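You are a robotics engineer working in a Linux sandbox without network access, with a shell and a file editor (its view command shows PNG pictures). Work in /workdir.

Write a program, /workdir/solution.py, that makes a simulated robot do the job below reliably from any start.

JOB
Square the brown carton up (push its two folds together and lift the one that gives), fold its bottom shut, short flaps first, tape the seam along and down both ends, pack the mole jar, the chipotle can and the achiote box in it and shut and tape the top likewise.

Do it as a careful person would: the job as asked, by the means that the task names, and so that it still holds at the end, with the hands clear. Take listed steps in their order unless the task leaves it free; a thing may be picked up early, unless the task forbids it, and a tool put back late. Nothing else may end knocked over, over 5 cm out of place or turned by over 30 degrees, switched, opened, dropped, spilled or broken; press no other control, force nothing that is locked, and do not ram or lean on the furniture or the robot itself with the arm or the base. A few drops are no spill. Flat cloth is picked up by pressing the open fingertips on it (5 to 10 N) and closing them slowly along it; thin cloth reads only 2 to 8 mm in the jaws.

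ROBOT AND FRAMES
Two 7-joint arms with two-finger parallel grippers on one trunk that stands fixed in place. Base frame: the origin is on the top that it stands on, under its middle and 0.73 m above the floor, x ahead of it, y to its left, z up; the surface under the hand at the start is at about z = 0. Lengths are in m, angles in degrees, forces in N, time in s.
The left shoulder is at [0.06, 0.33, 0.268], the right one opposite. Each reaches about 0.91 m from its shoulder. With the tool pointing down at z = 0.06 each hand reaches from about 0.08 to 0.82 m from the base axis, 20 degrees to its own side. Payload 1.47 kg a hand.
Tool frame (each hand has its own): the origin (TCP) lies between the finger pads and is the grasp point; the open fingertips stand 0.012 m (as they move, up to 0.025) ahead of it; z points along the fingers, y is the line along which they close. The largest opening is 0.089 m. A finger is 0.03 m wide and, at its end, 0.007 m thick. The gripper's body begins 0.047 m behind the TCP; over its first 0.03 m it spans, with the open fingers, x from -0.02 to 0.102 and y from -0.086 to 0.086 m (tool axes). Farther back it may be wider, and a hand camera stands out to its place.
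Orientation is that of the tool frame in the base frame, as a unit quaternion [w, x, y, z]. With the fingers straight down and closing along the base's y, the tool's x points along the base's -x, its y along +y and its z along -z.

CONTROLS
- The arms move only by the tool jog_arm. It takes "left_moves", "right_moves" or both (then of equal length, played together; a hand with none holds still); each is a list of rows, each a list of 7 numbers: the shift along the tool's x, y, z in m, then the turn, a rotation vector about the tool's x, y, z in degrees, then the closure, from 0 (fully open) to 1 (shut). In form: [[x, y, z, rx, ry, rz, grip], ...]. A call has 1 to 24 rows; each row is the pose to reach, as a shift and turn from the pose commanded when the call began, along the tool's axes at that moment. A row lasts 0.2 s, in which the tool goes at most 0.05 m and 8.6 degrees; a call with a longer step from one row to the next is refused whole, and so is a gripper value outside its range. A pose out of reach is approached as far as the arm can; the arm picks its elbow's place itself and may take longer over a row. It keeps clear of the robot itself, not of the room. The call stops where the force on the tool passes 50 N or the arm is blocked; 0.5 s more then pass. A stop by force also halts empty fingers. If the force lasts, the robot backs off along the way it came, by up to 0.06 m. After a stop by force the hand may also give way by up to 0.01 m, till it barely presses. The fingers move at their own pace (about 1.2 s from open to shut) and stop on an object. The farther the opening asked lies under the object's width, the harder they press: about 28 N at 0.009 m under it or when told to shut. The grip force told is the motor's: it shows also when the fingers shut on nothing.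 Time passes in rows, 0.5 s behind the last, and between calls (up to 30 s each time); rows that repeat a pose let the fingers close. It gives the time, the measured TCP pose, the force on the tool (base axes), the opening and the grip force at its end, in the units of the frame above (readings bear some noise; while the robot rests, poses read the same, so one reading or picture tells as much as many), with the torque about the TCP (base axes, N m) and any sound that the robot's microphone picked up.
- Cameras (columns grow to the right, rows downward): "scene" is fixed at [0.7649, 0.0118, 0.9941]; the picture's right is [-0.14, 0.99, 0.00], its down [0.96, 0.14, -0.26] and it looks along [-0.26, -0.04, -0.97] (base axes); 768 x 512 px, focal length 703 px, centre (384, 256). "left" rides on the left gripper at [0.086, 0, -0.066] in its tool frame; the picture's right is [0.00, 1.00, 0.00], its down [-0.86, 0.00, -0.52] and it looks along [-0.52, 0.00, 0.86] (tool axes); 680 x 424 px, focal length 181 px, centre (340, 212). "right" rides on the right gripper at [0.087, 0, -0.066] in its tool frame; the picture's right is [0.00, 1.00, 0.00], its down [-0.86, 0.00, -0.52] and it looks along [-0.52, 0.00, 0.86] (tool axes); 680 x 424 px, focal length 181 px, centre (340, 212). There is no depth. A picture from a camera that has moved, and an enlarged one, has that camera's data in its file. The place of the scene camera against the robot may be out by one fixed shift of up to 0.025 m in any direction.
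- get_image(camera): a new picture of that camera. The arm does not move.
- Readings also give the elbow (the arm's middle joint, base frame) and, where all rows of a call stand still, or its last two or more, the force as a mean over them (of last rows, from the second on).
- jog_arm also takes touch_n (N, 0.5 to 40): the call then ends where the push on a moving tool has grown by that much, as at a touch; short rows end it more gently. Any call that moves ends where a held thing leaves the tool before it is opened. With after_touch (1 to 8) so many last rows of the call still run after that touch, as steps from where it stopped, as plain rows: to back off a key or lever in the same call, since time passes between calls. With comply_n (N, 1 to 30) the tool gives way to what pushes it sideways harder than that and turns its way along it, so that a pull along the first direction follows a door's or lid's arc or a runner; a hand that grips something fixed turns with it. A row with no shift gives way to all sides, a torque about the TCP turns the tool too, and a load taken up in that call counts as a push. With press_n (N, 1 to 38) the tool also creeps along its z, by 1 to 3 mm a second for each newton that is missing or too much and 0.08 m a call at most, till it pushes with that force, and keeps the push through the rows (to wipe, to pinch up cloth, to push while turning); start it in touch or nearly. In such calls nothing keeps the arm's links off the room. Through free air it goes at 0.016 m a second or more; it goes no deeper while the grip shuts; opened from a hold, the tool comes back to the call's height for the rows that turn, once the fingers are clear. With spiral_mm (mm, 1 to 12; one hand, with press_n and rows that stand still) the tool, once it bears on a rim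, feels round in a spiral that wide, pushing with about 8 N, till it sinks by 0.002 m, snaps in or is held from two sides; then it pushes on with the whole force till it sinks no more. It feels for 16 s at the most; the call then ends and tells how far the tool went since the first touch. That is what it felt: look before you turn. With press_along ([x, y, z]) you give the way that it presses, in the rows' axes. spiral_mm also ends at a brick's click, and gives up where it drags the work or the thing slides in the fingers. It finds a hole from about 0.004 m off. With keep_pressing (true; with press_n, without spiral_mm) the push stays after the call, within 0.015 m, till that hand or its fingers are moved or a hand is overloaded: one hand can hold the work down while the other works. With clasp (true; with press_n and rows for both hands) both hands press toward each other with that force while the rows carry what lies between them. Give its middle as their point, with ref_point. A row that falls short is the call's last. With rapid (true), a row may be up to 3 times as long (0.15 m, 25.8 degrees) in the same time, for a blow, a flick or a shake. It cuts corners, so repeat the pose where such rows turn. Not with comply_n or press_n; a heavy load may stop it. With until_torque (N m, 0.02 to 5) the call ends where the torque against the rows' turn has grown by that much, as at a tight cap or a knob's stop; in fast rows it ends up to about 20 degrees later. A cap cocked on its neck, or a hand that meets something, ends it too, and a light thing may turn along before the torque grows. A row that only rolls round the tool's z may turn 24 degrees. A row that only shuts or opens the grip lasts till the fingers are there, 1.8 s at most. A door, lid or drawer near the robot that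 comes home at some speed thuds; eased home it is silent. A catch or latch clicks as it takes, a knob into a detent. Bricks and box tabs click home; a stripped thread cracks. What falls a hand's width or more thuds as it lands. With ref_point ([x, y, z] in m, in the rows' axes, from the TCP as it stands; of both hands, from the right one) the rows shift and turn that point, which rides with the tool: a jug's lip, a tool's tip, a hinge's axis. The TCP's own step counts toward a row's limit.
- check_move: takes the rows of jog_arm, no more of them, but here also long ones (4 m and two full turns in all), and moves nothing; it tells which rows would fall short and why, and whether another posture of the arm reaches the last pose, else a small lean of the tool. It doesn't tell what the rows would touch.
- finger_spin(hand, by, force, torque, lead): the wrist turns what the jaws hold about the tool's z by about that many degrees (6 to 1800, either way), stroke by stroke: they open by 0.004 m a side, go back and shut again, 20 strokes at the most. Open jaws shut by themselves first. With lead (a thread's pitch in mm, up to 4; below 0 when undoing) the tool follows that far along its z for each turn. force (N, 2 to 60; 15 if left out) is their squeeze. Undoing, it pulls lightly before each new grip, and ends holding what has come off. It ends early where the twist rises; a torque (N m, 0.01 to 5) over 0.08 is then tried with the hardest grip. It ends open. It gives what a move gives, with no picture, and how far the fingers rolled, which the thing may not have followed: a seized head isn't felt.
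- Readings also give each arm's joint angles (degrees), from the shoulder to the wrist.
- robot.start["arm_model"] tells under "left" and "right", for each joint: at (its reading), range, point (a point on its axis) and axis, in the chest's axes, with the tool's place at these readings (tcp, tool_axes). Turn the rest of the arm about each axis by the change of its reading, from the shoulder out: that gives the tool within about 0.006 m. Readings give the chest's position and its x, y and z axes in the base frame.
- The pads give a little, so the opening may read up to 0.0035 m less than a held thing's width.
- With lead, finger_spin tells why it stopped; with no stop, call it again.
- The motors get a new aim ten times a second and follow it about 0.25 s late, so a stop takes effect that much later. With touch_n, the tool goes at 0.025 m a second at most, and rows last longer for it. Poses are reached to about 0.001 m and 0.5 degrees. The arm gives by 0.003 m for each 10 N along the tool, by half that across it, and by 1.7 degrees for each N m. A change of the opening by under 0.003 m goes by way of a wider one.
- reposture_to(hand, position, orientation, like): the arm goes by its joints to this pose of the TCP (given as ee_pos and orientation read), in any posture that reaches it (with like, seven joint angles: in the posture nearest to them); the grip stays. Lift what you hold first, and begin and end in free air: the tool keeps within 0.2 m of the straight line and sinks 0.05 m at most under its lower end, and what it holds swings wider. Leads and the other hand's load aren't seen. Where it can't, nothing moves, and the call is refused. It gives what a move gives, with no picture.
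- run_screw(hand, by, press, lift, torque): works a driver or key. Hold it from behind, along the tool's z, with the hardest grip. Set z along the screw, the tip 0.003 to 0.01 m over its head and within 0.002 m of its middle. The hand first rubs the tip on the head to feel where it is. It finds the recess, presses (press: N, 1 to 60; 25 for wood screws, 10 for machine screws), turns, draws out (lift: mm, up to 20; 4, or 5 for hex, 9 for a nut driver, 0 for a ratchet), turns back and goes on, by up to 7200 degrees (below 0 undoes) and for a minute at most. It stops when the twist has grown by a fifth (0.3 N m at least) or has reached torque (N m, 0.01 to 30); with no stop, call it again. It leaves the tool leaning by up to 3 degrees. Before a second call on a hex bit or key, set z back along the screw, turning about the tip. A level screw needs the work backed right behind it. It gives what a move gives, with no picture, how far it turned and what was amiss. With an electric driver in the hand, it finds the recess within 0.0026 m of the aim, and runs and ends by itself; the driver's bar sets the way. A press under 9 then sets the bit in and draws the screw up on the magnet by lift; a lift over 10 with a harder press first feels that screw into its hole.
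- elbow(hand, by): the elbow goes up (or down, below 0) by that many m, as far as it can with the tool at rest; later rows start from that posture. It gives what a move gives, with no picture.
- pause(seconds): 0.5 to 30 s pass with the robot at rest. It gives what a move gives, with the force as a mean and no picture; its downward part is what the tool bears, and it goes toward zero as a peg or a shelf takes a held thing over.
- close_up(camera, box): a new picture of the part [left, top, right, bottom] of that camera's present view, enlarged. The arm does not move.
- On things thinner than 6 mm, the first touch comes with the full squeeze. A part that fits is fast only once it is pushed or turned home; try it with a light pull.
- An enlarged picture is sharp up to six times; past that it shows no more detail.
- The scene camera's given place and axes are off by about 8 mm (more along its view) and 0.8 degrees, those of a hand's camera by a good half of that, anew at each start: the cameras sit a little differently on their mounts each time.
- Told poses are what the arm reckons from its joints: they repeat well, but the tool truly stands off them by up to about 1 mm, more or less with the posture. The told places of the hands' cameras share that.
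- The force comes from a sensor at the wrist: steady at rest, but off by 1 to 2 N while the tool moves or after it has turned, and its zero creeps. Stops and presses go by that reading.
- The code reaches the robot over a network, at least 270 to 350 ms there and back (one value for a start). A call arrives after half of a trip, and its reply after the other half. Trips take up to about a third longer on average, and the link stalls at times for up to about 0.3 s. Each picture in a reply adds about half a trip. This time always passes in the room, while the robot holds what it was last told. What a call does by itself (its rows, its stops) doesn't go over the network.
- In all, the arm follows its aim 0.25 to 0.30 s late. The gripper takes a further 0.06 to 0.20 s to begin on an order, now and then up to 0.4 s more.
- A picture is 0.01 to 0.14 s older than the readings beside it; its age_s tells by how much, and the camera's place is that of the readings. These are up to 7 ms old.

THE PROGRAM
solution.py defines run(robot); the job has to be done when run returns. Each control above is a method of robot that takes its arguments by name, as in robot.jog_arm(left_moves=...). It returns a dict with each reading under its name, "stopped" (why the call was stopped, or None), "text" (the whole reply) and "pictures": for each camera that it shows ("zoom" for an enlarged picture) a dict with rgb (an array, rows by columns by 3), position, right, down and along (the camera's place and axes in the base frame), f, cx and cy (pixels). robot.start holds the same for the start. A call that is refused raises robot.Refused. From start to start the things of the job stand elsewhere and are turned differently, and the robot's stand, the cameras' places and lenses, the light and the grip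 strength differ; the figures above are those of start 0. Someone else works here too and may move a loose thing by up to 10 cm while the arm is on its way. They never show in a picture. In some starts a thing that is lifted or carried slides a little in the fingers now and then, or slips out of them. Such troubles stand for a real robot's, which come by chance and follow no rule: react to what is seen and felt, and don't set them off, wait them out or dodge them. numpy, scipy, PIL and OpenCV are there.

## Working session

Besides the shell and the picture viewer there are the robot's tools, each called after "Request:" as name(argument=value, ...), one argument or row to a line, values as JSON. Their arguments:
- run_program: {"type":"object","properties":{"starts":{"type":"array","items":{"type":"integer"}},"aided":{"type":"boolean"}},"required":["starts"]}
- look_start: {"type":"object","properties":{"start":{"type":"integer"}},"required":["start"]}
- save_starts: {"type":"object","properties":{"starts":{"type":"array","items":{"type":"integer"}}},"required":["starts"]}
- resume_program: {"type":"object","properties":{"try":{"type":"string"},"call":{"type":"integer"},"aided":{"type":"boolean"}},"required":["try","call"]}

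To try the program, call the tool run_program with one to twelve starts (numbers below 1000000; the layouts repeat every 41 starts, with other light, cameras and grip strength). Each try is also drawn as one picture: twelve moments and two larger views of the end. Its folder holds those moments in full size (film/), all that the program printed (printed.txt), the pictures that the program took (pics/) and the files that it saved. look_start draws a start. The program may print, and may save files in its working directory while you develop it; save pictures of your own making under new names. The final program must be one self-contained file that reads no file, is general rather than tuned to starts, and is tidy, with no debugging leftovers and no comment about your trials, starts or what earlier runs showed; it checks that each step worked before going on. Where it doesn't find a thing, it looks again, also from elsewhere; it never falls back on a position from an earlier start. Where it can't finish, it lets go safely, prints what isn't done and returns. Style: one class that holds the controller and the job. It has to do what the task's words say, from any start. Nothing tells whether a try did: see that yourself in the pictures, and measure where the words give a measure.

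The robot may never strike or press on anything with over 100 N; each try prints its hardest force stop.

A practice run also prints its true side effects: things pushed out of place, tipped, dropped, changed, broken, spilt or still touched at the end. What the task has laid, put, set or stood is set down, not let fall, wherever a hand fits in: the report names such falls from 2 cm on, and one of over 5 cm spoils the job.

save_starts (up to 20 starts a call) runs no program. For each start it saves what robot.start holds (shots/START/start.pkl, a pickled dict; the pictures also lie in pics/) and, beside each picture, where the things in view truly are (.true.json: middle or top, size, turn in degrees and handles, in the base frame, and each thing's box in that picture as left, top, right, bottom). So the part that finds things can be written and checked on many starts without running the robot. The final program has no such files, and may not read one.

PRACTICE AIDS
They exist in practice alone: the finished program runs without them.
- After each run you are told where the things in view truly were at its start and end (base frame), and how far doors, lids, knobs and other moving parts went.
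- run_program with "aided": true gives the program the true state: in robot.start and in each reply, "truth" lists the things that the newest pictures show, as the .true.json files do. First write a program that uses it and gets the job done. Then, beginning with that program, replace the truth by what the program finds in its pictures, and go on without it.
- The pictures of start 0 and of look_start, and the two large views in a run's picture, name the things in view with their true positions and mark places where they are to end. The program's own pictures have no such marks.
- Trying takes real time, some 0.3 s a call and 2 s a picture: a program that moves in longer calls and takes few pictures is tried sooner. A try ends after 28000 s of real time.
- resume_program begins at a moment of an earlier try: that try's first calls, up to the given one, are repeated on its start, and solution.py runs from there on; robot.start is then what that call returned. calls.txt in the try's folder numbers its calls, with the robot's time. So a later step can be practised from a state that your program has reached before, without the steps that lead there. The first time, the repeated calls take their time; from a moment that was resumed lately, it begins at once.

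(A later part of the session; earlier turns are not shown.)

Request:
run_program(
  starts=[13,31],
  aided=true,
)

```text
start 13: the program ran to its end; ended at 1501 s after 792 calls; force stops 0; side effects: none; picture: runs/065_start13/film.png
truly, at the start (base frame, m): mole jar middle [0.544, 0.225, 0.038], turned 93.0 degrees; brown carton inside top [0.644, -0.178, 0.089], turned 99.0 degrees; chipotle can middle [0.639, 0.213, 0.027], turned 75.0 degrees; achiote box middle [0.733, 0.201, 0.019], turned 87.0 degrees; brown carton left top flap middle [0.517, -0.234, 0.009], turned to 0.0 degrees (shut 90.0, open 0.0); brown carton front top flap middle [0.507, -0.2, 0.002], turned to 0.0 degrees (shut 90.0, open 0.0); carton leaflet middle [0.262, -0.031, 0.133], turned 87.0 degrees; brown carton left wall middle [0.606, -0.22, 0.009], turned to 2.0 degrees (shut 90.0, open 0.0); brown carton back top flap middle [0.481, -0.032, 0.012], turned to 0.0 degrees (shut 90.0, open 0.0); red tape gun middle [0.597, -0.47, 0.029], turned -172.0 degrees; brown carton back wall middle [0.574, -0.017, 0.012], turned to 178.0 degrees (shut 90.0, open 0.0); brown carton left bottom flap middle [0.694, -0.206, 0.009], turned to 0.0 degrees (shut 90.0, open 0.0); brown carton front bottom flap middle [0.693, -0.17, 0.002], turned to 0.0 degrees (shut 90.0, open 0.0); dial middle [0.46, 0.56, 0.218], turned to 0.0 degrees (shut 0.0, open 355.0)
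truly, at the end (base frame, m): brown carton middle [0.387, -0.219, 0.052], turned 94.0 degrees; brown carton left top flap middle [0.478, -0.29, 0.098], turned to 91.4 degrees (shut 90.0, open 0.0); brown carton back top flap middle [0.517, -0.207, 0.103], turned to 90.1 degrees (shut 90.0, open 0.0); brown carton front top flap middle [0.431, -0.217, 0.103], turned to 90.2 degrees (shut 90.0, open 0.0); brown carton left wall middle [0.482, -0.333, 0.052], turned to 88.4 degrees (shut 90.0, open 0.0); brown carton right top flap middle [0.47, -0.133, 0.099], turned to 89.9 degrees (shut 90.0, open 0.0); brown carton back wall middle [0.56, -0.204, 0.052], turned to 91.6 degrees (shut 90.0, open 0.0); red tape gun middle [0.597, -0.472, 0.029], turned -171.0 degrees; aluminum tray middle [0.639, 0.213, 0.007], turned 83.0 degrees; brown carton right wall middle [0.466, -0.09, 0.052], turned to 88.4 degrees (shut 90.0, open 0.0); carton leaflet middle [0.262, -0.031, 0.133], turned 87.0 degrees; kitchen timer middle [0.46, 0.56, 0.187], turned 80.0 degrees
truly, parts that move: brown carton left top flap turns from 90 (shut) to 0 (open) degrees: 0 at the start, 0 to 150.4 on the way, 91.4 at the end; brown carton front top flap turns from 90 (shut) to 0 (open) degrees: 0 at the start, -0.3 to 90.3 on the way, 90.2 at the end; brown carton left wall turns from 90 (shut) to 0 (open) degrees: 2 at the start, 2 to 135.1 on the way, 88.4 at the end; brown carton back top flap turns from 90 (shut) to 0 (open) degrees: 0 at the start, -1.6 to 90.3 on the way, 90.1 at the end; brown carton back wall turns from 90 (shut) to 0 (open) degrees: 178 at the start, 45 to 178 on the way, 91.6 at the end; brown carton left bottom flap turns from 90 (shut) to 0 (open) degrees: 0 at the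 start, 0 to 148.8 on the way, 89.7 at the end; brown carton front bottom flap turns from 90 (shut) to 0 (open) degrees: 0 at the start, 0 to 90.2 on the way, 90 at the end; dial turns from 0 (shut) to 355 (open) degrees: 0 at the start, 0 to 0 on the way, 0 at the end
[8] call 278: the tape has not stuck all along (check_strip)
[17] call 575: the tape gun has slipped from the fingers (bring_gun>take_gun>shift>go>move>check_held)
[17] call 612: the tape gun has slipped from the fingers (bring_gun>take_gun>shift>go>move>check_held)
last step 20

start 31: the program ran to its end; ended at 1257 s after 692 calls; force stops 0; side effects: none; picture: runs/065_start31/film.png
truly, at the start (base frame, m): mole jar middle [0.703, 0.285, 0.038], turned -59.0 degrees; brown carton inside top [0.673, -0.137, 0.089], turned 107.0 degrees; chipotle can middle [0.615, 0.251, 0.027], turned -77.0 degrees; achiote box middle [0.526, 0.216, 0.019], turned -65.0 degrees; kitchen scale tare button middle [0.282, 0.631, 0.189], slid to -0.0 (shut 0.0, open 0.002); dial middle [0.46, 0.56, 0.218], turned to 0.0 degrees (shut 0.0, open 355.0); kitchen timer middle [0.46, 0.56, 0.187], turned 80.0 degrees; kitchen scale middle [0.2, 0.57, 0.179], turned 94.0 degrees; white plate middle [0.435, 0.8, 0.18], turned 90.0 degrees; carton leaflet middle [0.275, -0.015, 0.133], turned 84.0 degrees; brown carton left top flap middle [0.554, -0.21, 0.009], turned to 0.0 degrees (shut 90.0, open 0.0); brown carton front top flap middle [0.54, -0.177, 0.002], turned to 0.0 degrees (shut 90.0, open 0.0); brown carton back top flap middle [0.49, -0.015, 0.012], turned to 0.0 degrees (shut 90.0, open 0.0); brown carton left wall middle [0.64, -0.183, 0.009], turned to 2.0 degrees (shut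 90.0, open 0.0); brown carton right top flap middle [0.484, 0.02, 0.005], turned to -0.0 degrees (shut 90.0, open 0.0); brown carton back wall middle [0.58, 0.013, 0.012], turned to 178.0 degrees (shut 90.0, open 0.0)
truly, at the end (base frame, m): brown carton middle [0.457, -0.056, 0.052], turned 103.0 degrees; brown carton right top flap middle [0.525, 0.042, 0.099], turned to 90.2 degrees (shut 90.0, open 0.0); brown carton right wall middle [0.515, 0.084, 0.052], turned to 88.3 degrees (shut 90.0, open 0.0); brown carton back top flap middle [0.583, -0.023, 0.103], turned to 89.9 degrees (shut 90.0, open 0.0); brown carton front top flap middle [0.499, -0.047, 0.103], turned to 90.0 degrees (shut 90.0, open 0.0); brown carton left top flap middle [0.558, -0.112, 0.099], turned to 90.6 degrees (shut 90.0, open 0.0); brown carton left wall middle [0.568, -0.153, 0.052], turned to 88.3 degrees (shut 90.0, open 0.0); brown carton back wall middle [0.626, -0.013, 0.052], turned to 91.7 degrees (shut 90.0, open 0.0); red tape gun middle [0.593, -0.477, 0.029], turned 171.0 degrees; aluminum tray middle [0.615, 0.251, 0.007], turned -69.0 degrees; carton leaflet middle [0.275, -0.015, 0.133], turned 84.0 degrees; dial middle [0.46, 0.56, 0.218], turned to 0.0 degrees (shut 0.0, open 355.0); kitchen timer middle [0.46, 0.56, 0.187], turned 80.0 degrees
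truly, parts that move: kitchen scale tare button slides from 0 (shut) to 2 (open) mm: -0 at the start, -0 to -0 on the way, -0 at the end; dial turns from 0 (shut) to 355 (open) degrees: 0 at the start, 0 to 0 on the way, 0 at the end; brown carton left top flap turns from 90 (shut) to 0 (open) degrees: 0 at the start, 0 to 149.2 on the way, 90.6 at the end; brown carton front top flap turns from 90 (shut) to 0 (open) degrees: 0 at the start, -0.3 to 90 on the way, 90 at the end; brown carton back top flap turns from 90 (shut) to 0 (open) degrees: 0 at the start, -2.1 to 90.3 on the way, 89.9 at the end; brown carton left wall turns from 90 (shut) to 0 (open) degrees: 2 at the start, 2 to 135.1 on the way, 88.3 at the end; brown carton right top flap turns from 90 (shut) to 0 (open) degrees: -0 at the start, -0 to 148.7 on the way, 90.2 at the end; brown carton back wall turns from 90 (shut) to 0 (open) degrees: 178 at the start, 45 to 178 on the way, 91.7 at the end
last step 20
```

```bash
cd /workdir && for s in 13 31; do grep -E "^(== (6|8|17|19)|handle|wall|tape|no glide|TROUBLE|halt|astray|swing|refused|roll| see gun)" runs/065_start$s/out.txt | cut -c1-110 | tr '\n' ';' | sed 's/==/\n==/g; s/  */ /g'; echo; done; python3 dev/gunlog.py 065_start13 570 577;  python3 dev/gunlog.py 065_start13 607 614
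```

```text
swing left [ 21. 1. 0. 114. -0. 65. 21.] [ 33. 1. -12.2 113.7 0.2 65.4 20.9] None; see gun 0.687 -0.440 189 q0.84 err -0 1 0.6;halt in row 6 (left hand): the held thing left the tool; the commanded pose is now the measured o;
== 6 tape the first half of the bottom seam call 131 t=256; see gun 0.687 -0.440 188 q0.78 err -0 1 0.2;handle -0.9;roll [ 1.1 -4.7 -0.1] 1;roll [ 1. -4.4 0.6] 2;wall 0.0009081391579984395;roll [ 0.5 -1.1 7.4] 4;roll [ 0.3 -0.9 7.7] 6;roll [ 0.2 -0.9 7.7] 7;tape [50 52 55 59 57 57 63 64 68 68];
== 8 tape the second half of the bottom seam call 225 t=427; see gun 0.687 -0.440 188 q0.79 err -0 0 -0.0;handle -0.3;roll [-0.3 -4.2 0.4] 0;roll [ 0.1 -4.3 -0.4] 2;wall -0.0015204623832338164;roll [ 0.1 -1.6 8.7] 4;roll [-0.1 -1.1 7.3] 6;roll [-0.2 -1.2 7.5] 7;no glide right;tape [ 0 56 61 65 64 60 60 60 60 59];TROUBLE 278 check_strip; see gun 0.686 -0.439 188 q0.79 err -1 1 0.1;handle -1.0;roll [-0.6 -5. -0.2] 1;roll [-0.5 -4.9 -0.4] 2;wall 0.0007014435851720631;roll [-0.8 -1.3 8.3] 4;roll [-0.7 -1.3 8.7] 6;roll [-0.5 -0.7 7. ] 7;no glide right;tape [52 54 59 67 63 61 60 59 59 58];halt in row 3 (left hand): the held thing left the tool; the commanded pose is now the measured o;swing right [ 16. 3. -0. 110. 2. 67. 93.] [ 7.9 2.7 7.9 109.9 1.9 67.5 93.3] None;
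== 17 tape the first half of the top seam call 560 t=1088; see gun 0.685 -0.439 188 q0.79 err -1 0 0.4;TROUBLE 575 bring_gun>take_gun>shift>go>move>check_held;swing right [ -8. -23. -5. 126. 5. 51. -15.] [ -6.5 45.3 -4.1 67.8 -2.9 84. -17.2] stopped (right ha; see gun 0.701 -0.414 188 q0.74 err -1 0 0.5; see gun 0.701 -0.413 188 q0.79 err -1 1 0.4; see gun 0.686 -0.438 189 q0.78 err -0 1 0.0;TROUBLE 612 bring_gun>take_gun>shift>go>move>check_held;swing right [ 5. -23. 7. 121. -3. 56. 13.] [ -6.1 46.1 -4.7 66.7 -2.5 84.8 -18.1] stopped (right ha; see gun 0.695 -0.421 189 q0.74 err -1 -0 0.7; see gun 0.695 -0.421 188 q0.79 err -1 -0 0.4; see gun 0.687 -0.438 189 q0.77 err -0 0 0.3;no glide right;handle -1.2;roll [ 1.3 -4.2 -0.6] 2;roll [ 1.4 -4.8 -0.8] 3;wall 0.0010730835504511212;roll [ 0.5 -0.4 7.6] 5;halt in row 3 (left hand): the held thing left the tool; the commanded pose is now the measured o;roll [ 0.2 -0.3 7.3] 7;roll [ 0.1 -0.1 7.6] 8;no glide right;tape [52 42 52 63 64 64 64 67 69 70];
== 19 tape the second half of the top seam call 739 t=1403; see gun 0.687 -0.437 189 q0.78 err -0 -0 0.4;handle -1.2;roll [ 0.2 -4.1 -0.4] 2;roll [ 0.6 -4.9 -0.9] 3;wall -0.0005352704831191983;roll [-0.1 -1.1 7.3] 5;halt in row 3 (left hand): the held thing left the tool; the commanded pose is now the measured o;roll [-0.2 -0.7 8.5] 7;roll [-0.1 -1.4 8.3] 9;tape [52 54 58 76 69 66 65 65 63 62];
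swing right [ -3. -1. 5. 116. 0. 65. 1.] [ 6.9 -1. -5.7 116. -0.2 65.2 1.4] None; see gun 0.700 -0.478 169 q0.84 err 2 -3 0.0;halt in row 6 (left hand): the held thing left the tool; the commanded pose is now the measured o;
== 6 tape the first half of the bottom seam call 128 t=245; see gun 0.697 -0.476 170 q0.81 err -1 -1 0.7;handle -1.5;roll [ 1. -5. -0.3] 1;roll [ 0.9 -4.7 -0.7] 2;wall -0.0016513937058285182;roll [ 0.2 -1.3 6.7] 4;halt in row 3 (left hand): the held thing left the tool; the commanded pose is now the measured o;roll [ 0.5 -1.2 7. ] 6;roll [ 0. -1.5 8.9] 8;tape [47 44 53 66 59 58 61 66 61 68];
== 8 tape the second half of the bottom seam call 224 t=410; see gun 0.695 -0.476 171 q0.80 err -1 0 0.5;handle -1.1;roll [ 0.6 -4.5 -0.3] 1;roll [ 0.1 -4.9 -0.6] 2;wall -0.0023718014016638027;roll [ 0.5 -1.1 7.3] 4;halt in row 3 (left hand): the held thing left the tool; the commanded pose is now the measured o;roll [ 0.2 -0.9 7.8] 6;roll [ 0.7 -1.1 7.7] 7;no glide right;tape [52 53 50 69 68 62 61 60 61 62];halt in row 3 (left hand): the held thing left the tool; the commanded pose is now the measured o;
== 17 tape the first half of the top seam call 523 t=971; see gun 0.695 -0.476 171 q0.80 err -0 0 0.8;no glide right;swing right [-35. -6. 32. 121. -6. 33. -3.] [-25.9 -4.9 23.3 120.6 -7.3 34. -2.3] None;handle -1.2;roll [ 0.5 -4.3 -0.6] 2;roll [ 1.3 -5.2 -0.9] 3;wall 1.2951609260392766e-05;roll [ 0.1 -1.2 7.3] 5;roll [ 0. -1. 8.9] 7;roll [ 0. -0.8 6.8] 8;no glide right;tape [44 40 45 62 58 60 64 64 64 68];swing left [ 35. -3. -1. 141. 7. 26. 164.] [ 25.9 -2.7 8.4 140.8 7.7 26.4 163.1] None;swing left [ 17. 3. -0. 134. 48. 56. 124.] [ 7.2 2.7 9.4 134.6 48.1 55.3 124.1] None;
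== 19 tape the second half of the top seam call 630 t=1150; see gun 0.689 -0.474 171 q0.81 err -2 0 0.4;handle -1.3;roll [ 1.1 -4.4 -0.3] 2;roll [ 1.4 -4. -0.5] 3;wall 1.844409290845464e-05;roll [ 0.4 -0.3 7.7] 5;halt in row 3 (left hand): the held thing left the tool; the commanded pose is now the measured o;roll [-0.1 -0.3 8.1] 7;roll [-0.1 -0.7 6.8] 8;no glide right;tape [46 36 41 64 56 60 61 65 61 65];
570 jog ['r'] [0.6399, -0.4457, 0.1274] [-0.5, 0.1, -0.4] 0.0579 [-14.  16. 108.] [75. -1. 79.] 0
571 jog ['r'] [0.6398, -0.4457, 0.0377] [0.0, 0.0, 0.1] 0.0579 [-42.  17.  23.] [47. -0. -6.] 0
572 jog ['r'] [0.6398, -0.4457, 0.038] [-0.1, 0.3, 0.8] 0.0221 [-41.  17.  23.] [47. -0. -6.] 0
574 jog ['r'] [0.6398, -0.4458, 0.1177] [0.0, -0.1, -0.2] 0.0 [ 2. -6. 93.] [ 90. -23.  64.] 0
575 pau [] [0.6399, -0.446, 0.1177] [0.0, 0.1, 0.1] 0.0 [ 1. -7. 93.] [ 90. -23.  64.] 0
576 rep [] [0.64, -0.446, 0.1179] [0.2, 0.1, 0.3] 0.0 [ 1. -6. 93.] [ 90. -23.  64.] 0
607 jog ['r'] [0.6417, -0.4451, 0.1276] [0.3, -0.2, 0.1] 0.0576 [-16.  17. 109.] [73.  1. 80.] 0
608 jog ['r'] [0.6411, -0.4455, 0.0369] [0.1, 0.1, 0.0] 0.0576 [-43.  17.  23.] [46.  0. -7.] 0
609 jog ['r'] [0.6412, -0.4456, 0.0373] [0.4, -0.3, 0.1] 0.0221 [-43.  17.  23.] [46.  0. -6.] 0
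611 jog ['r'] [0.6409, -0.4461, 0.117] [-0.2, 0.1, -0.5] 0.0 [-6.  0. 95.] [ 83. -16.  65.] 0
612 pau [] [0.641, -0.4461, 0.117] [0.0, -0.1, 0.0] 0.0 [-6.  0. 95.] [ 83. -17.  65.] 0
613 rep [] [0.6404, -0.446, 0.1164] [0.0, 0.0, 0.1] 0.0 [-6.  1. 94.] [ 83. -16.  64.] 0
```

```bash
cd /workdir && cat > dev/exp_drop.py <<'EOF'
def gun(s):
    for cam in ('scene','right','left'):
        for t in s.robot.get_image(camera=cam).get('truth',[]):
            if 'gun' in t['name']: return t
def tell(s,tag):
    g=gun(s)
    if not g: return say(tag,'unseen')
    say(tag,s.robot.n,'tilt',g['tilt'],'yaw',g['yaw'],'c',g['centre']); print(tag,g['tilt'],g['yaw'],g['centre'])
    return g
def run(robot):
    s=Dev(robot,STATE); s.step=STATE[1]; low=-.05
    wall=-END-ROLLER_RADIUS; W=[(wall-.04,low),(wall-.005,low),(wall,.026),(-.05,.055),(wall-.045,.05),.75,.55]
    if not s.holding_down: s.hold_down()
    for k in ORDER:
        for s.failures in (1,2,3,4):
            if s.attempt('take',s.return_gun,s.face_the_end,partial(s.find,'carton'),s.bring_gun): break
            s.attempt('back off',s.back_off)
        else: return tell(s,'lost')
        if k is None: return s.return_gun()
        w=W[k]
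        if k<5: s.go('right',s.roller_at(wall-.04,w[1]),s.roller_at(*w))
        else: s.go('right',between(moved(s.home['tape gun'][1],.08*UP,1.),s.aim['right'],20)[int(20*w)-1])
        p=s.aim['right'][0].round(2)
        del s.held['right']; s.note('tape gun',s.pose['tape gun']); s.grip('right',.6); s.call('pause',seconds=.5); s.grip('right',1.); s.call('pause',seconds=2)
        if s.width('right')>.005: say('caught',s.width('right')); s.grip('right',.3); s.shift('right',-.06*s.aim['right'][1][:,2]); s.call('pause',seconds=2)
        g=tell(s,'drop %d %s:'%(k,p))
        if g and g['centre'][2]<0: break
        s.attempt('back off',s.back_off)
EOF
cat > drop.sh <<'EOF'
#!/bin/bash
# drop.sh run step order
cd /workdir; (echo "STATE=('$1',$2); ORDER=[$3,None]"; cat dev/exp_drop.py) > exp.py; python3 build.py exp.py; grep "^== $2 " runs/$1/out.txt
EOF
chmod +x drop.sh; ./drop.sh 065_start13 6 0,5,2,4
```

```text
== 6 tape the first half of the bottom seam call 131 t=256
```

Request:
resume_program(
  try="065_start13",
  call=131,
  aided=true,
)

```text
start 13: the program ran to its end; ended at 1150 s after 463 calls; force stops 0; side effects: pantry box back bottom is still touched; pantry box front bottom is still touched; picture: runs/066_start13/film.png
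truly, at the start (base frame, m): mole jar middle [0.544, 0.225, 0.038], turned 93.0 degrees; brown carton inside top [0.644, -0.178, 0.089], turned 99.0 degrees; chipotle can middle [0.639, 0.213, 0.027], turned 75.0 degrees; achiote box middle [0.733, 0.201, 0.019], turned 87.0 degrees; brown carton left top flap middle [0.517, -0.234, 0.009], turned to 0.0 degrees (shut 90.0, open 0.0); brown carton front top flap middle [0.507, -0.2, 0.002], turned to 0.0 degrees (shut 90.0, open 0.0); carton leaflet middle [0.262, -0.031, 0.133], turned 87.0 degrees; brown carton left wall middle [0.606, -0.22, 0.009], turned to 2.0 degrees (shut 90.0, open 0.0); brown carton back top flap middle [0.481, -0.032, 0.012], turned to 0.0 degrees (shut 90.0, open 0.0); red tape gun middle [0.597, -0.47, 0.029], turned -172.0 degrees; brown carton back wall middle [0.574, -0.017, 0.012], turned to 178.0 degrees (shut 90.0, open 0.0); brown carton left bottom flap middle [0.694, -0.206, 0.009], turned to 0.0 degrees (shut 90.0, open 0.0); brown carton front bottom flap middle [0.693, -0.17, 0.002], turned to 0.0 degrees (shut 90.0, open 0.0); dial middle [0.46, 0.56, 0.218], turned to 0.0 degrees (shut 0.0, open 355.0)
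truly, at the end (base frame, m): brown carton middle [0.611, -0.042, 0.136], turned 103.0 degrees; mole jar middle [0.544, 0.225, 0.038], turned 93.0 degrees; brown carton inside top [0.527, -0.062, 0.181], turned 103.0 degrees; chipotle can middle [0.639, 0.213, 0.027], turned 75.0 degrees; achiote box middle [0.733, 0.201, 0.019], turned 87.0 degrees; brown carton right bottom flap middle [0.507, 0.017, 0.183], turned to 90.5 degrees (shut 90.0, open 0.0); brown carton back bottom flap middle [0.483, -0.068, 0.187], turned to 90.3 degrees (shut 90.0, open 0.0); brown carton front bottom flap middle [0.569, -0.052, 0.187], turned to 90.3 degrees (shut 90.0, open 0.0); brown carton right wall middle [0.498, 0.059, 0.136], turned to 88.5 degrees (shut 90.0, open 0.0); brown carton back wall middle [0.441, -0.078, 0.136], turned to 91.5 degrees (shut 90.0, open 0.0); brown carton left bottom flap middle [0.546, -0.136, 0.183], turned to 90.3 degrees (shut 90.0, open 0.0); red tape gun middle [0.604, -0.47, 0.029], turned -169.0 degrees; brown carton left wall middle [0.555, -0.178, 0.136], turned to 88.5 degrees (shut 90.0, open 0.0); brown carton front top flap middle [0.611, -0.042, 0.043], turned to 0.8 degrees (shut 90.0, open 0.0); brown carton back top flap middle [0.441, -0.078, 0.043], turned to -0.2 degrees (shut 90.0, open 0.0); brown carton left top flap middle [0.554, -0.178, 0.047], turned to 0.2 degrees (shut 90.0, open 0.0)
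truly, parts that move: brown carton left top flap turns from 90 (shut) to 0 (open) degrees: 0 at the start, -0.7 to 4 on the way, 0.2 at the end; brown carton front top flap turns from 90 (shut) to 0 (open) degrees: 0 at the start, 0 to 1.8 on the way, 0.8 at the end; brown carton left wall turns from 90 (shut) to 0 (open) degrees: 2 at the start, 2 to 135.1 on the way, 88.5 at the end; brown carton back top flap turns from 90 (shut) to 0 (open) degrees: 0 at the start, -0.9 to 0.9 on the way, -0.2 at the end; brown carton back wall turns from 90 (shut) to 0 (open) degrees: 178 at the start, 45 to 178 on the way, 91.5 at the end; brown carton left bottom flap turns from 90 (shut) to 0 (open) degrees: 0 at the start, 0 to 148.8 on the way, 90.3 at the end; brown carton front bottom flap turns from 90 (shut) to 0 (open) degrees: 0 at the start, 0 to 90.3 on the way, 90.3 at the end; dial turns from 0 (shut) to 355 (open) degrees: 0 at the start, 0 to 0 on the way, 0 at the end
drop 0 [ 0.57 -0.29  0.32]: unseen
drop 5 [ 0.59 -0.33  0.27]: 235 tilt 90 yaw -178.0 c [0.757, -0.306, 0.041]
[6] call 297: the tape gun has slipped from the fingers (reach>glide>go>move>check_held)
drop 2 [ 0.56 -0.25  0.4 ]: unseen
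drop 4 [ 0.57 -0.29  0.42]: 436 tilt 176 yaw 139.0 c [0.633, -0.524, 0.027]
[6] call 510: the tape gun has slipped from the fingers (reach>glide>go>move>check_held)
```

```bash
cd /workdir; ls -l --time-style=full-iso drop.sh runs/066_start13/out.txt runs/065_start31/out.txt | cut -c30-; grep -E "^(drop|handle|TROUBLE|Trying| see gun| see carton)" runs/066_start13/out.txt | cut -c1-110 | awk '!/q0\.[0-2]|q-/' | tr '\n' ';' | sed 's/drop/\ndrop/g; s/Trying/\nTrying/g; s/  */ /g; s/ see//g'
```

```text
 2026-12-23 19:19:16.708732154 +0000 drop.sh
 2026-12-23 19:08:24.398766289 +0000 runs/065_start31/out.txt
 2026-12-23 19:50:53.672646963 +0000 runs/066_start13/out.txt
 carton 0.524 -0.059 103 q0.93 err -0 2 -0.2; gun 0.687 -0.440 188 q0.80 err -0 1 0.1;handle -1.1; gun 0.445 -0.547 91 q0.61 ; gun 0.452 -0.542 72 q0.30 ; gun 0.446 -0.544 90 q0.61 err 0 3 -1.7; gun 0.632 -0.441 180 q0.72 err -2 1 -0.4; gun 0.401 -0.464 13 q0.70 ; gun 0.401 -0.464 13 q0.74 err 1 1 0.6; carton 0.527 -0.058 102 q0.92 err 1 2 -1.2; gun 0.686 -0.440 188 q0.78 err -1 0 0.4;handle -0.9;
drop 5 [ 0.59 -0.33 0.27]: 90 -178.0 [0.757, -0.306, 0.041]; gun 0.849 -0.301 184 q0.34 ; gun 0.867 -0.292 187 q0.31 ; gun 0.838 -0.301 186 q0.51 err -6 2 4.0; gun 0.850 -0.305 178 q0.48 err 6 -2 -3.9; gun 0.839 -0.303 185 q0.54 err -5 0 3.2; gun 0.852 -0.305 178 q0.51 err 8 -2 -3.7; gun 0.856 -0.278 144 q0.70 ; gun 0.855 -0.278 144 q0.86 err -1 2 0.0; carton 0.525 -0.058 103 q0.92 err -1 2 0.1; gun 0.686 -0.438 189 q0.79 err -1 1 0.3;
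Trying to take: the tape gun has slipped from the fingers.;TROUBLE 297 reach>glide>go>move>check_held; gun 0.609 -0.578 128 q0.45 ; gun 0.616 -0.573 104 q0.58 ; gun 0.608 -0.566 116 q0.57 err -7 9 13.2; gun 0.617 -0.572 104 q0.72 err 2 3 0.9; gun 0.711 -0.564 80 q0.66 ; gun 0.709 -0.563 79 q0.61 err 0 2 0.3; carton 0.527 -0.057 102 q0.92 err 1 2 -1.2; gun 0.688 -0.437 190 q0.79 err -1 1 0.9;handle -0.6; gun 0.586 -0.474 141 q0.49 ; gun 0.588 -0.475 141 q0.69 err 2 -1 -0.1; gun 0.628 -0.476 179 q0.74 err -1 1 -0.9; gun 0.399 -0.496 12 q0.72 ; gun 0.398 -0.496 12 q0.73 err 1 1 0.7; carton 0.526 -0.058 103 q0.92 err 0 2 -0.3; gun 0.689 -0.436 190 q0.79 err -1 -0 0.3;handle -0.7;
drop 4 [ 0.57 -0.29 0.42]: 176 139.0 [0.633, -0.524, 0.027]; gun 0.693 -0.599 138 q0.68 err 1 -1 -0.6; gun 0.697 -0.594 121 q0.32 err 5 4 -17.8; gun 0.691 -0.597 138 q0.70 err -1 1 -0.8; gun 0.696 -0.594 120 q0.31 err 4 4 -18.9; gun 0.630 -0.437 179 q0.73 err -2 0 -1.0; gun 0.394 -0.458 12 q0.70 ; gun 0.394 -0.458 12 q0.74 err 1 1 -0.2; carton 0.527 -0.057 103 q0.92 err 1 2 -0.6; gun 0.689 -0.436 191 q0.78 err -1 0 0.9;
Trying to take: the tape gun has slipped from the fingers.;TROUBLE 510 reach>glide>go>move>check_held; gun 0.643 -0.589 123 q0.39 ; gun 0.645 -0.582 100 q0.56 ; gun 0.636 -0.571 113 q0.56 err -8 10 12.7; gun 0.646 -0.578 100 q0.72 err 2 3 0.4; gun 0.736 -0.575 76 q0.66 ; gun 0.735 -0.574 76 q0.76 err 1 2 -0.3; gun 0.664 -0.597 81 q0.64 ; gun 0.663 -0.596 81 q0.64 err -0 2 -0.3; carton 0.526 -0.058 103 q0.93 err 0 2 -0.1; gun 0.691 -0.435 192 q0.78 err -0 1 0.5;handle -0.8;
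```

View /workdir/runs/066_start13/film.png

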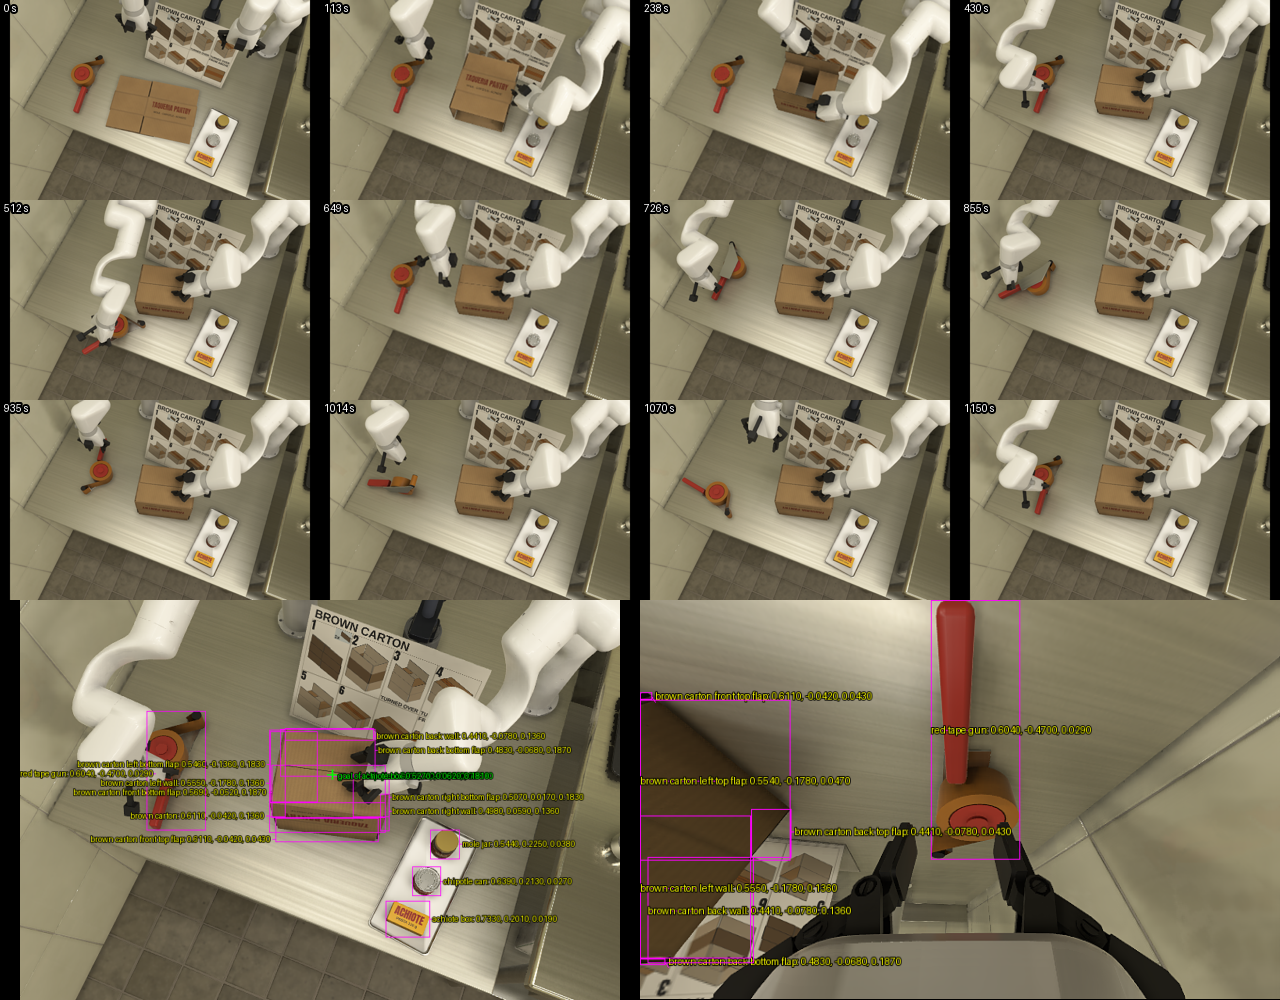

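```bash
cd /workdir && grep -B2 "gun has slipped" runs/066_start13/out.txt | cut -c1-100; python3 dev/gunlog.py 066_start13 160 167; python3 dev/gunlog.py 066_start13 373 380; for r in 065_start13 065_start31 066_start13 $(ls runs | grep ^064); do echo $r $(ls -lt --time-style=+%H:%M:%S runs/$r/look_*.pkl | awk '{print $6}' | sed -n '1p;$p'); done; uptime; python3 -c "
import time,numpy as np
t=time.time(); x=0
for i in range(10000000): x+=i
print(time.time()-t)"
```

```text
 see carton 0.525 -0.058 103 q0.92 err -1 2 0.1
 see gun 0.686 -0.438 189 q0.79 err -1 1 0.3
Trying to take: the tape gun has slipped from the fingers.
--
 see carton 0.527 -0.057 103 q0.92 err 1 2 -0.6
 see gun 0.689 -0.436 191 q0.78 err -1 0 0.9
Trying to take: the tape gun has slipped from the fingers.
160 jog ['r'] [0.6412, -0.445, 0.127] [0.7, 0.0, 0.5] 0.0576 [-16.  17. 108.] [74.  1. 79.] 0
161 jog ['r'] [0.6414, -0.4449, 0.037] [-0.1, 0.0, 0.0] 0.0576 [-43.  18.  22.] [46.  2. -6.] 0
162 jog ['r'] [0.6413, -0.445, 0.0372] [-0.2, -0.3, 0.4] 0.0221 [-43.  18.  22.] [46.  0. -6.] 0
164 jog ['r'] [0.642, -0.4451, 0.117] [-0.2, 0.3, -4.6] 0.0221 [-43.  18.  22.] [46.  0. -6.] 0
165 jog ['r'] [0.5716, -0.288, 0.3183] [-1.7, 0.2, -0.5] 0.007 [-228.  154.   64.] [-222.  249.   57.] 0
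166 pau [] [0.5712, -0.2882, 0.3174] [-1.6, 0.6, -0.7] 0.0 None None 0
373 jog ['r'] [0.645, -0.444, 0.1272] [0.5, 0.2, -0.2] 0.0576 [-15.  17. 108.] [74.  0. 79.] 0
374 jog ['r'] [0.645, -0.4444, 0.0371] [0.0, -0.1, 0.2] 0.0576 [-43.  17.  23.] [46.  0. -6.] 0
375 jog ['r'] [0.6449, -0.4442, 0.0373] [0.5, 0.1, 0.2] 0.0221 [-43.  17.  23.] [46.  0. -6.] 0
377 jog ['r'] [0.6451, -0.4444, 0.1174] [0.1, -0.1, -4.4] 0.0221 [-42.  17.  22.] [46.  0. -6.] 0
378 jog ['r'] [0.5708, -0.2889, 0.3188] [-0.7, 0.3, -2.4] 0.0205 [-199.   73.   80.] [-125.  127.   55.] 0
379 pau [] [0.5709, -0.289, 0.3179] [-1.4, 0.2, -1.0] 0.0 None None 0
065_start13 19:13:51 18:40:22
065_start31 19:08:18 18:40:20
066_start13 19:50:31 19:25:37
064_start240996 17:30:02 16:54:39
064_start479539 17:27:05 16:54:42
064_start604283 17:27:24 16:55:12
064_start737560 17:31:03 16:54:46
064_start852189 17:29:36 16:54:43
064_start916386 17:29:36 16:55:17
 19:55:39 up 16:40,  0 users,  load average: 0.17, 0.08, 0.07
1.416377067565918
```

```bash
cd /workdir && python3 - <<'EOF'
import sys,random; sys.path.insert(0,'dev')
from ed import *
sub('/workdir/dev/dry.py',"""            try: f()
            except ns['Trouble'] as e: print('TROUBLE',e,[x.name for x in traceback.extract_tb(e.__traceback__)][1:]); bad=True
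""","""          for d.failures in range(3):
            try: f(); bad=False; break
            except ns['Trouble'] as e: print('TROUBLE',e,[x.name for x in traceback.extract_tb(e.__traceback__)][1:6]); bad=True; d.attempt('back off',d.back_off)
""","        def show(s,*a): pass\n","        def show(s,*a): pass\n        def trouble(s,*a): pass\n")
S=random.SystemRandom().sample(range(1000,1000000),12); print(S,[s%41 for s in S])
EOF
./go.sh 0 99; rm -rf src_067; cp -r src src_067; (SRC=src_067 nice python3 dev/dry.py all > /tmp/dry67.txt 2>&1 &)
```

```text
[792257, 580567, 575895, 40920, 508089, 577747, 553146, 971745, 764472, 742943, 705918, 428542] [14, 7, 9, 2, 17, 16, 15, 4, 27, 23, 21, 10]
```

Request:
run_program(
  starts=[4100,4101,4103,4110,4115,4116,4120,4121,4124,4126,4130,4136],
  aided=true,
)

```text
start 4100: the program ran to its end; ended at 1262 s after 710 calls; force stops 0; side effects: none; picture: runs/067_start4100/film.png
truly, at the start (base frame, m): mole jar middle [0.597, 0.339, 0.038], turned 9.0 degrees; brown carton inside top [0.571, -0.202, 0.089], turned 84.0 degrees; chipotle can middle [0.595, 0.244, 0.027], turned -9.0 degrees; achiote box middle [0.593, 0.149, 0.019], turned 3.0 degrees; brown carton left top flap middle [0.433, -0.222, 0.009], turned to 0.0 degrees (shut 90.0, open 0.0); brown carton front top flap middle [0.433, -0.187, 0.002], turned to 0.0 degrees (shut 90.0, open 0.0); brown carton left wall middle [0.523, -0.232, 0.009], turned to 2.0 degrees (shut 90.0, open 0.0); carton leaflet middle [0.247, -0.018, 0.133], turned 78.0 degrees; brown carton back top flap middle [0.452, -0.018, 0.012], turned to 0.0 degrees (shut 90.0, open 0.0); brown carton back wall middle [0.546, -0.029, 0.012], turned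 to 178.0 degrees (shut 90.0, open 0.0); brown carton left bottom flap middle [0.612, -0.242, 0.009], turned to 0.0 degrees (shut 90.0, open 0.0); brown carton front bottom flap middle [0.62, -0.208, 0.002], turned to 0.0 degrees (shut 90.0, open 0.0); brown carton back bottom flap middle [0.639, -0.039, 0.012], turned to 0.0 degrees (shut 90.0, open 0.0); red tape gun middle [0.494, -0.458, 0.029], turned 170.0 degrees; aluminum tray middle [0.595, 0.244, 0.007], turned -1.0 degrees; kitchen timer middle [0.36, 0.56, 0.187], turned 80.0 degrees
truly, at the end (base frame, m): brown carton middle [0.443, -0.133, 0.052], turned 93.0 degrees; brown carton left top flap middle [0.533, -0.204, 0.098], turned to 91.7 degrees (shut 90.0, open 0.0); brown carton left wall middle [0.537, -0.247, 0.052], turned to 88.3 degrees (shut 90.0, open 0.0); brown carton front top flap middle [0.487, -0.131, 0.103], turned to 90.1 degrees (shut 90.0, open 0.0); brown carton back top flap middle [0.573, -0.121, 0.103], turned to 90.0 degrees (shut 90.0, open 0.0); brown carton right top flap middle [0.526, -0.047, 0.099], turned to 90.7 degrees (shut 90.0, open 0.0); brown carton right wall middle [0.523, -0.004, 0.052], turned to 88.3 degrees (shut 90.0, open 0.0); red tape gun middle [0.494, -0.466, 0.029], turned 170.0 degrees; aluminum tray middle [0.595, 0.244, 0.007], turned -1.0 degrees; brown carton back wall middle [0.616, -0.118, 0.052], turned to 91.7 degrees (shut 90.0, open 0.0); carton leaflet middle [0.247, -0.018, 0.133], turned 78.0 degrees
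truly, parts that move: brown carton left top flap turns from 90 (shut) to 0 (open) degrees: 0 at the start, 0 to 150.8 on the way, 91.7 at the end; brown carton front top flap turns from 90 (shut) to 0 (open) degrees: 0 at the start, -1.1 to 90.1 on the way, 90.1 at the end; brown carton left wall turns from 90 (shut) to 0 (open) degrees: 2 at the start, 2 to 135.1 on the way, 88.3 at the end; brown carton back top flap turns from 90 (shut) to 0 (open) degrees: 0 at the start, -1.2 to 90.3 on the way, 90 at the end; brown carton back wall turns from 90 (shut) to 0 (open) degrees: 178 at the start, 45 to 178 on the way, 91.7 at the end; brown carton left bottom flap turns from 90 (shut) to 0 (open) degrees: 0 at the start, 0 to 149.9 on the way, 89.7 at the end; brown carton front bottom flap turns from 90 (shut) to 0 (open) degrees: 0 at the start, 0 to 90.3 on the way, 90 at the end; brown carton back bottom flap turns from 90 (shut) to 0 (open) degrees: 0 at the start, 0 to 90.3 on the way, 90 at the end
last step 20

start 4101: the program ran to its end; ended at 1210 s after 645 calls; force stops 0; side effects: none; picture: runs/067_start4101/film.png
truly, at the start (base frame, m): mole jar middle [0.484, 0.3, 0.038], turned -92.0 degrees; brown carton inside top [0.584, -0.143, 0.089], turned 78.0 degrees; chipotle can middle [0.391, 0.319, 0.027], turned -110.0 degrees; achiote box middle [0.298, 0.338, 0.019], turned -98.0 degrees; aluminum tray middle [0.391, 0.319, 0.007], turned -102.0 degrees; carton leaflet middle [0.216, -0.048, 0.133], turned 93.0 degrees; brown carton back top flap middle [0.485, 0.052, 0.012], turned to 0.0 degrees (shut 90.0, open 0.0); brown carton left top flap middle [0.446, -0.149, 0.009], turned to 0.0 degrees (shut 90.0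, open 0.0); brown carton front top flap middle [0.449, -0.114, 0.002], turned to 0.0 degrees (shut 90.0, open 0.0); brown carton back wall middle [0.576, 0.032, 0.012], turned to 178.0 degrees (shut 90.0, open 0.0); brown carton left wall middle [0.534, -0.168, 0.009], turned to 2.0 degrees (shut 90.0, open 0.0); brown carton left bottom flap middle [0.621, -0.187, 0.009], turned to 0.0 degrees (shut 90.0, open 0.0); brown carton front bottom flap middle [0.633, -0.153, 0.002], turned to 0.0 degrees (shut 90.0, open 0.0); brown carton back bottom flap middle [0.668, 0.013, 0.012], turned to 0.0 degrees (shut 90.0, open 0.0)
truly, at the end (base frame, m): brown carton middle [0.458, -0.013, 0.052], turned 96.0 degrees; brown carton right top flap middle [0.536, 0.078, 0.099], turned to 89.9 degrees (shut 90.0, open 0.0); brown carton right wall middle [0.53, 0.121, 0.052], turned to 88.0 degrees (shut 90.0, open 0.0); brown carton front top flap middle [0.501, -0.008, 0.103], turned to 90.1 degrees (shut 90.0, open 0.0); brown carton back top flap middle [0.587, 0.007, 0.103], turned to 89.9 degrees (shut 90.0, open 0.0); red tape gun middle [0.52, -0.399, 0.029], turned 172.0 degrees; brown carton left top flap middle [0.551, -0.079, 0.098], turned to 91.2 degrees (shut 90.0, open 0.0); brown carton back wall middle [0.63, 0.012, 0.052], turned to 92.0 degrees (shut 90.0, open 0.0); brown carton left wall middle [0.557, -0.122, 0.052], turned to 88.0 degrees (shut 90.0, open 0.0); aluminum tray middle [0.391, 0.319, 0.007], turned -102.0 degrees; carton leaflet middle [0.216, -0.048, 0.133], turned 93.0 degrees
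truly, parts that move: brown carton back top flap turns from 90 (shut) to 0 (open) degrees: 0 at the start, -1.6 to 90.3 on the way, 89.9 at the end; brown carton left top flap turns from 90 (shut) to 0 (open) degrees: 0 at the start, 0 to 150.6 on the way, 91.2 at the end; brown carton front top flap turns from 90 (shut) to 0 (open) degrees: 0 at the start, -0.2 to 90.1 on the way, 90.1 at the end; brown carton back wall turns from 90 (shut) to 0 (open) degrees: 178 at the start, 45 to 178 on the way, 92 at the end; brown carton left wall turns from 90 (shut) to 0 (open) degrees: 2 at the start, 2 to 135.1 on the way, 88 at the end; brown carton left bottom flap turns from 90 (shut) to 0 (open) degrees: 0 at the start, 0 to 148.3 on the way, 89.7 at the end; brown carton front bottom flap turns from 90 (shut) to 0 (open) degrees: 0 at the start, 0 to 90.1 on the way, 90 at the end; brown carton back bottom flap turns from 90 (shut) to 0 (open) degrees: 0 at the start, 0 to 90.3 on the way, 90 at the end
last step 20

start 4103: the program ran to its end; ended at 1164 s after 640 calls; force stops 0; side effects: none; picture: runs/067_start4103/film.png
truly, at the start (base frame, m): mole jar middle [0.374, 0.324, 0.038], turned 89.0 degrees; brown carton inside top [0.536, -0.086, 0.089], turned 85.0 degrees; chipotle can middle [0.467, 0.306, 0.027], turned 71.0 degrees; achiote box middle [0.56, 0.287, 0.019], turned 83.0 degrees; carton leaflet middle [0.197, -0.045, 0.133], turned 83.0 degrees; brown carton left top flap middle [0.398, -0.11, 0.009], turned to 0.0 degrees (shut 90.0, open 0.0); brown carton front top flap middle [0.398, -0.075, 0.002], turned to 0.0 degrees (shut 90.0, open 0.0); aluminum tray middle [0.467, 0.306, 0.007], turned 79.0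 degrees; brown carton left wall middle [0.488, -0.118, 0.009], turned to 2.0 degrees (shut 90.0, open 0.0); brown carton right top flap middle [0.419, 0.129, 0.005], turned to -0.0 degrees (shut 90.0, open 0.0); brown carton right wall middle [0.509, 0.122, 0.005], turned to 2.0 degrees (shut 90.0, open 0.0); brown carton back top flap middle [0.412, 0.095, 0.012], turned to 0.0 degrees (shut 90.0, open 0.0); brown carton back wall middle [0.506, 0.087, 0.012], turned to 178.0 degrees (shut 90.0, open 0.0); brown carton left bottom flap middle [0.578, -0.125, 0.009], turned to 0.0 degrees (shut 90.0, open 0.0); dial middle [0.36, 0.61, 0.218], turned to 0.0 degrees (shut 0.0, open 355.0); brown carton right bottom flap middle [0.598, 0.114, 0.005], turned to -0.0 degrees (shut 90.0, open 0.0)
truly, at the end (base frame, m): brown carton middle [0.455, -0.015, 0.052], turned 95.0 degrees; brown carton right top flap middle [0.535, 0.074, 0.099], turned to 90.7 degrees (shut 90.0, open 0.0); brown carton right wall middle [0.53, 0.117, 0.052], turned to 88.0 degrees (shut 90.0, open 0.0); brown carton front top flap middle [0.498, -0.011, 0.103], turned to 90.1 degrees (shut 90.0, open 0.0); brown carton back top flap middle [0.584, 0.003, 0.103], turned to 90.0 degrees (shut 90.0, open 0.0); red tape gun middle [0.486, -0.381, 0.029], turned 176.0 degrees; brown carton left top flap middle [0.547, -0.083, 0.099], turned to 90.1 degrees (shut 90.0, open 0.0); brown carton left wall middle [0.552, -0.126, 0.052], turned to 88.0 degrees (shut 90.0, open 0.0); brown carton back wall middle [0.627, 0.007, 0.052], turned to 92.0 degrees (shut 90.0, open 0.0); aluminum tray middle [0.467, 0.306, 0.007], turned 79.0 degrees; carton leaflet middle [0.197, -0.045, 0.133], turned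 83.0 degrees
truly, parts that move: brown carton left top flap turns from 90 (shut) to 0 (open) degrees: 0 at the start, 0 to 148.2 on the way, 90.1 at the end; brown carton front top flap turns from 90 (shut) to 0 (open) degrees: 0 at the start, -0.6 to 90.1 on the way, 90.1 at the end; brown carton left wall turns from 90 (shut) to 0 (open) degrees: 2 at the start, 2 to 135.1 on the way, 88 at the end; brown carton right top flap turns from 90 (shut) to 0 (open) degrees: -0 at the start, -0 to 149.2 on the way, 90.7 at the end; brown carton right wall turns from 90 (shut) to 0 (open) degrees: 2 at the start, 2 to 135.1 on the way, 88 at the end; brown carton back top flap turns from 90 (shut) to 0 (open) degrees: 0 at the start, -1.5 to 90.3 on the way, 90 at the end; brown carton back wall turns from 90 (shut) to 0 (open) degrees: 178 at the start, 45 to 178 on the way, 92 at the end; brown carton left bottom flap turns from 90 (shut) to 0 (open) degrees: 0 at the start, 0 to 150.5 on the way, 89.7 at the end
last step 20

start 4110: the program ran to its end; ended at 1269 s after 678 calls; force stops 0; side effects: none; picture: runs/067_start4110/film.png
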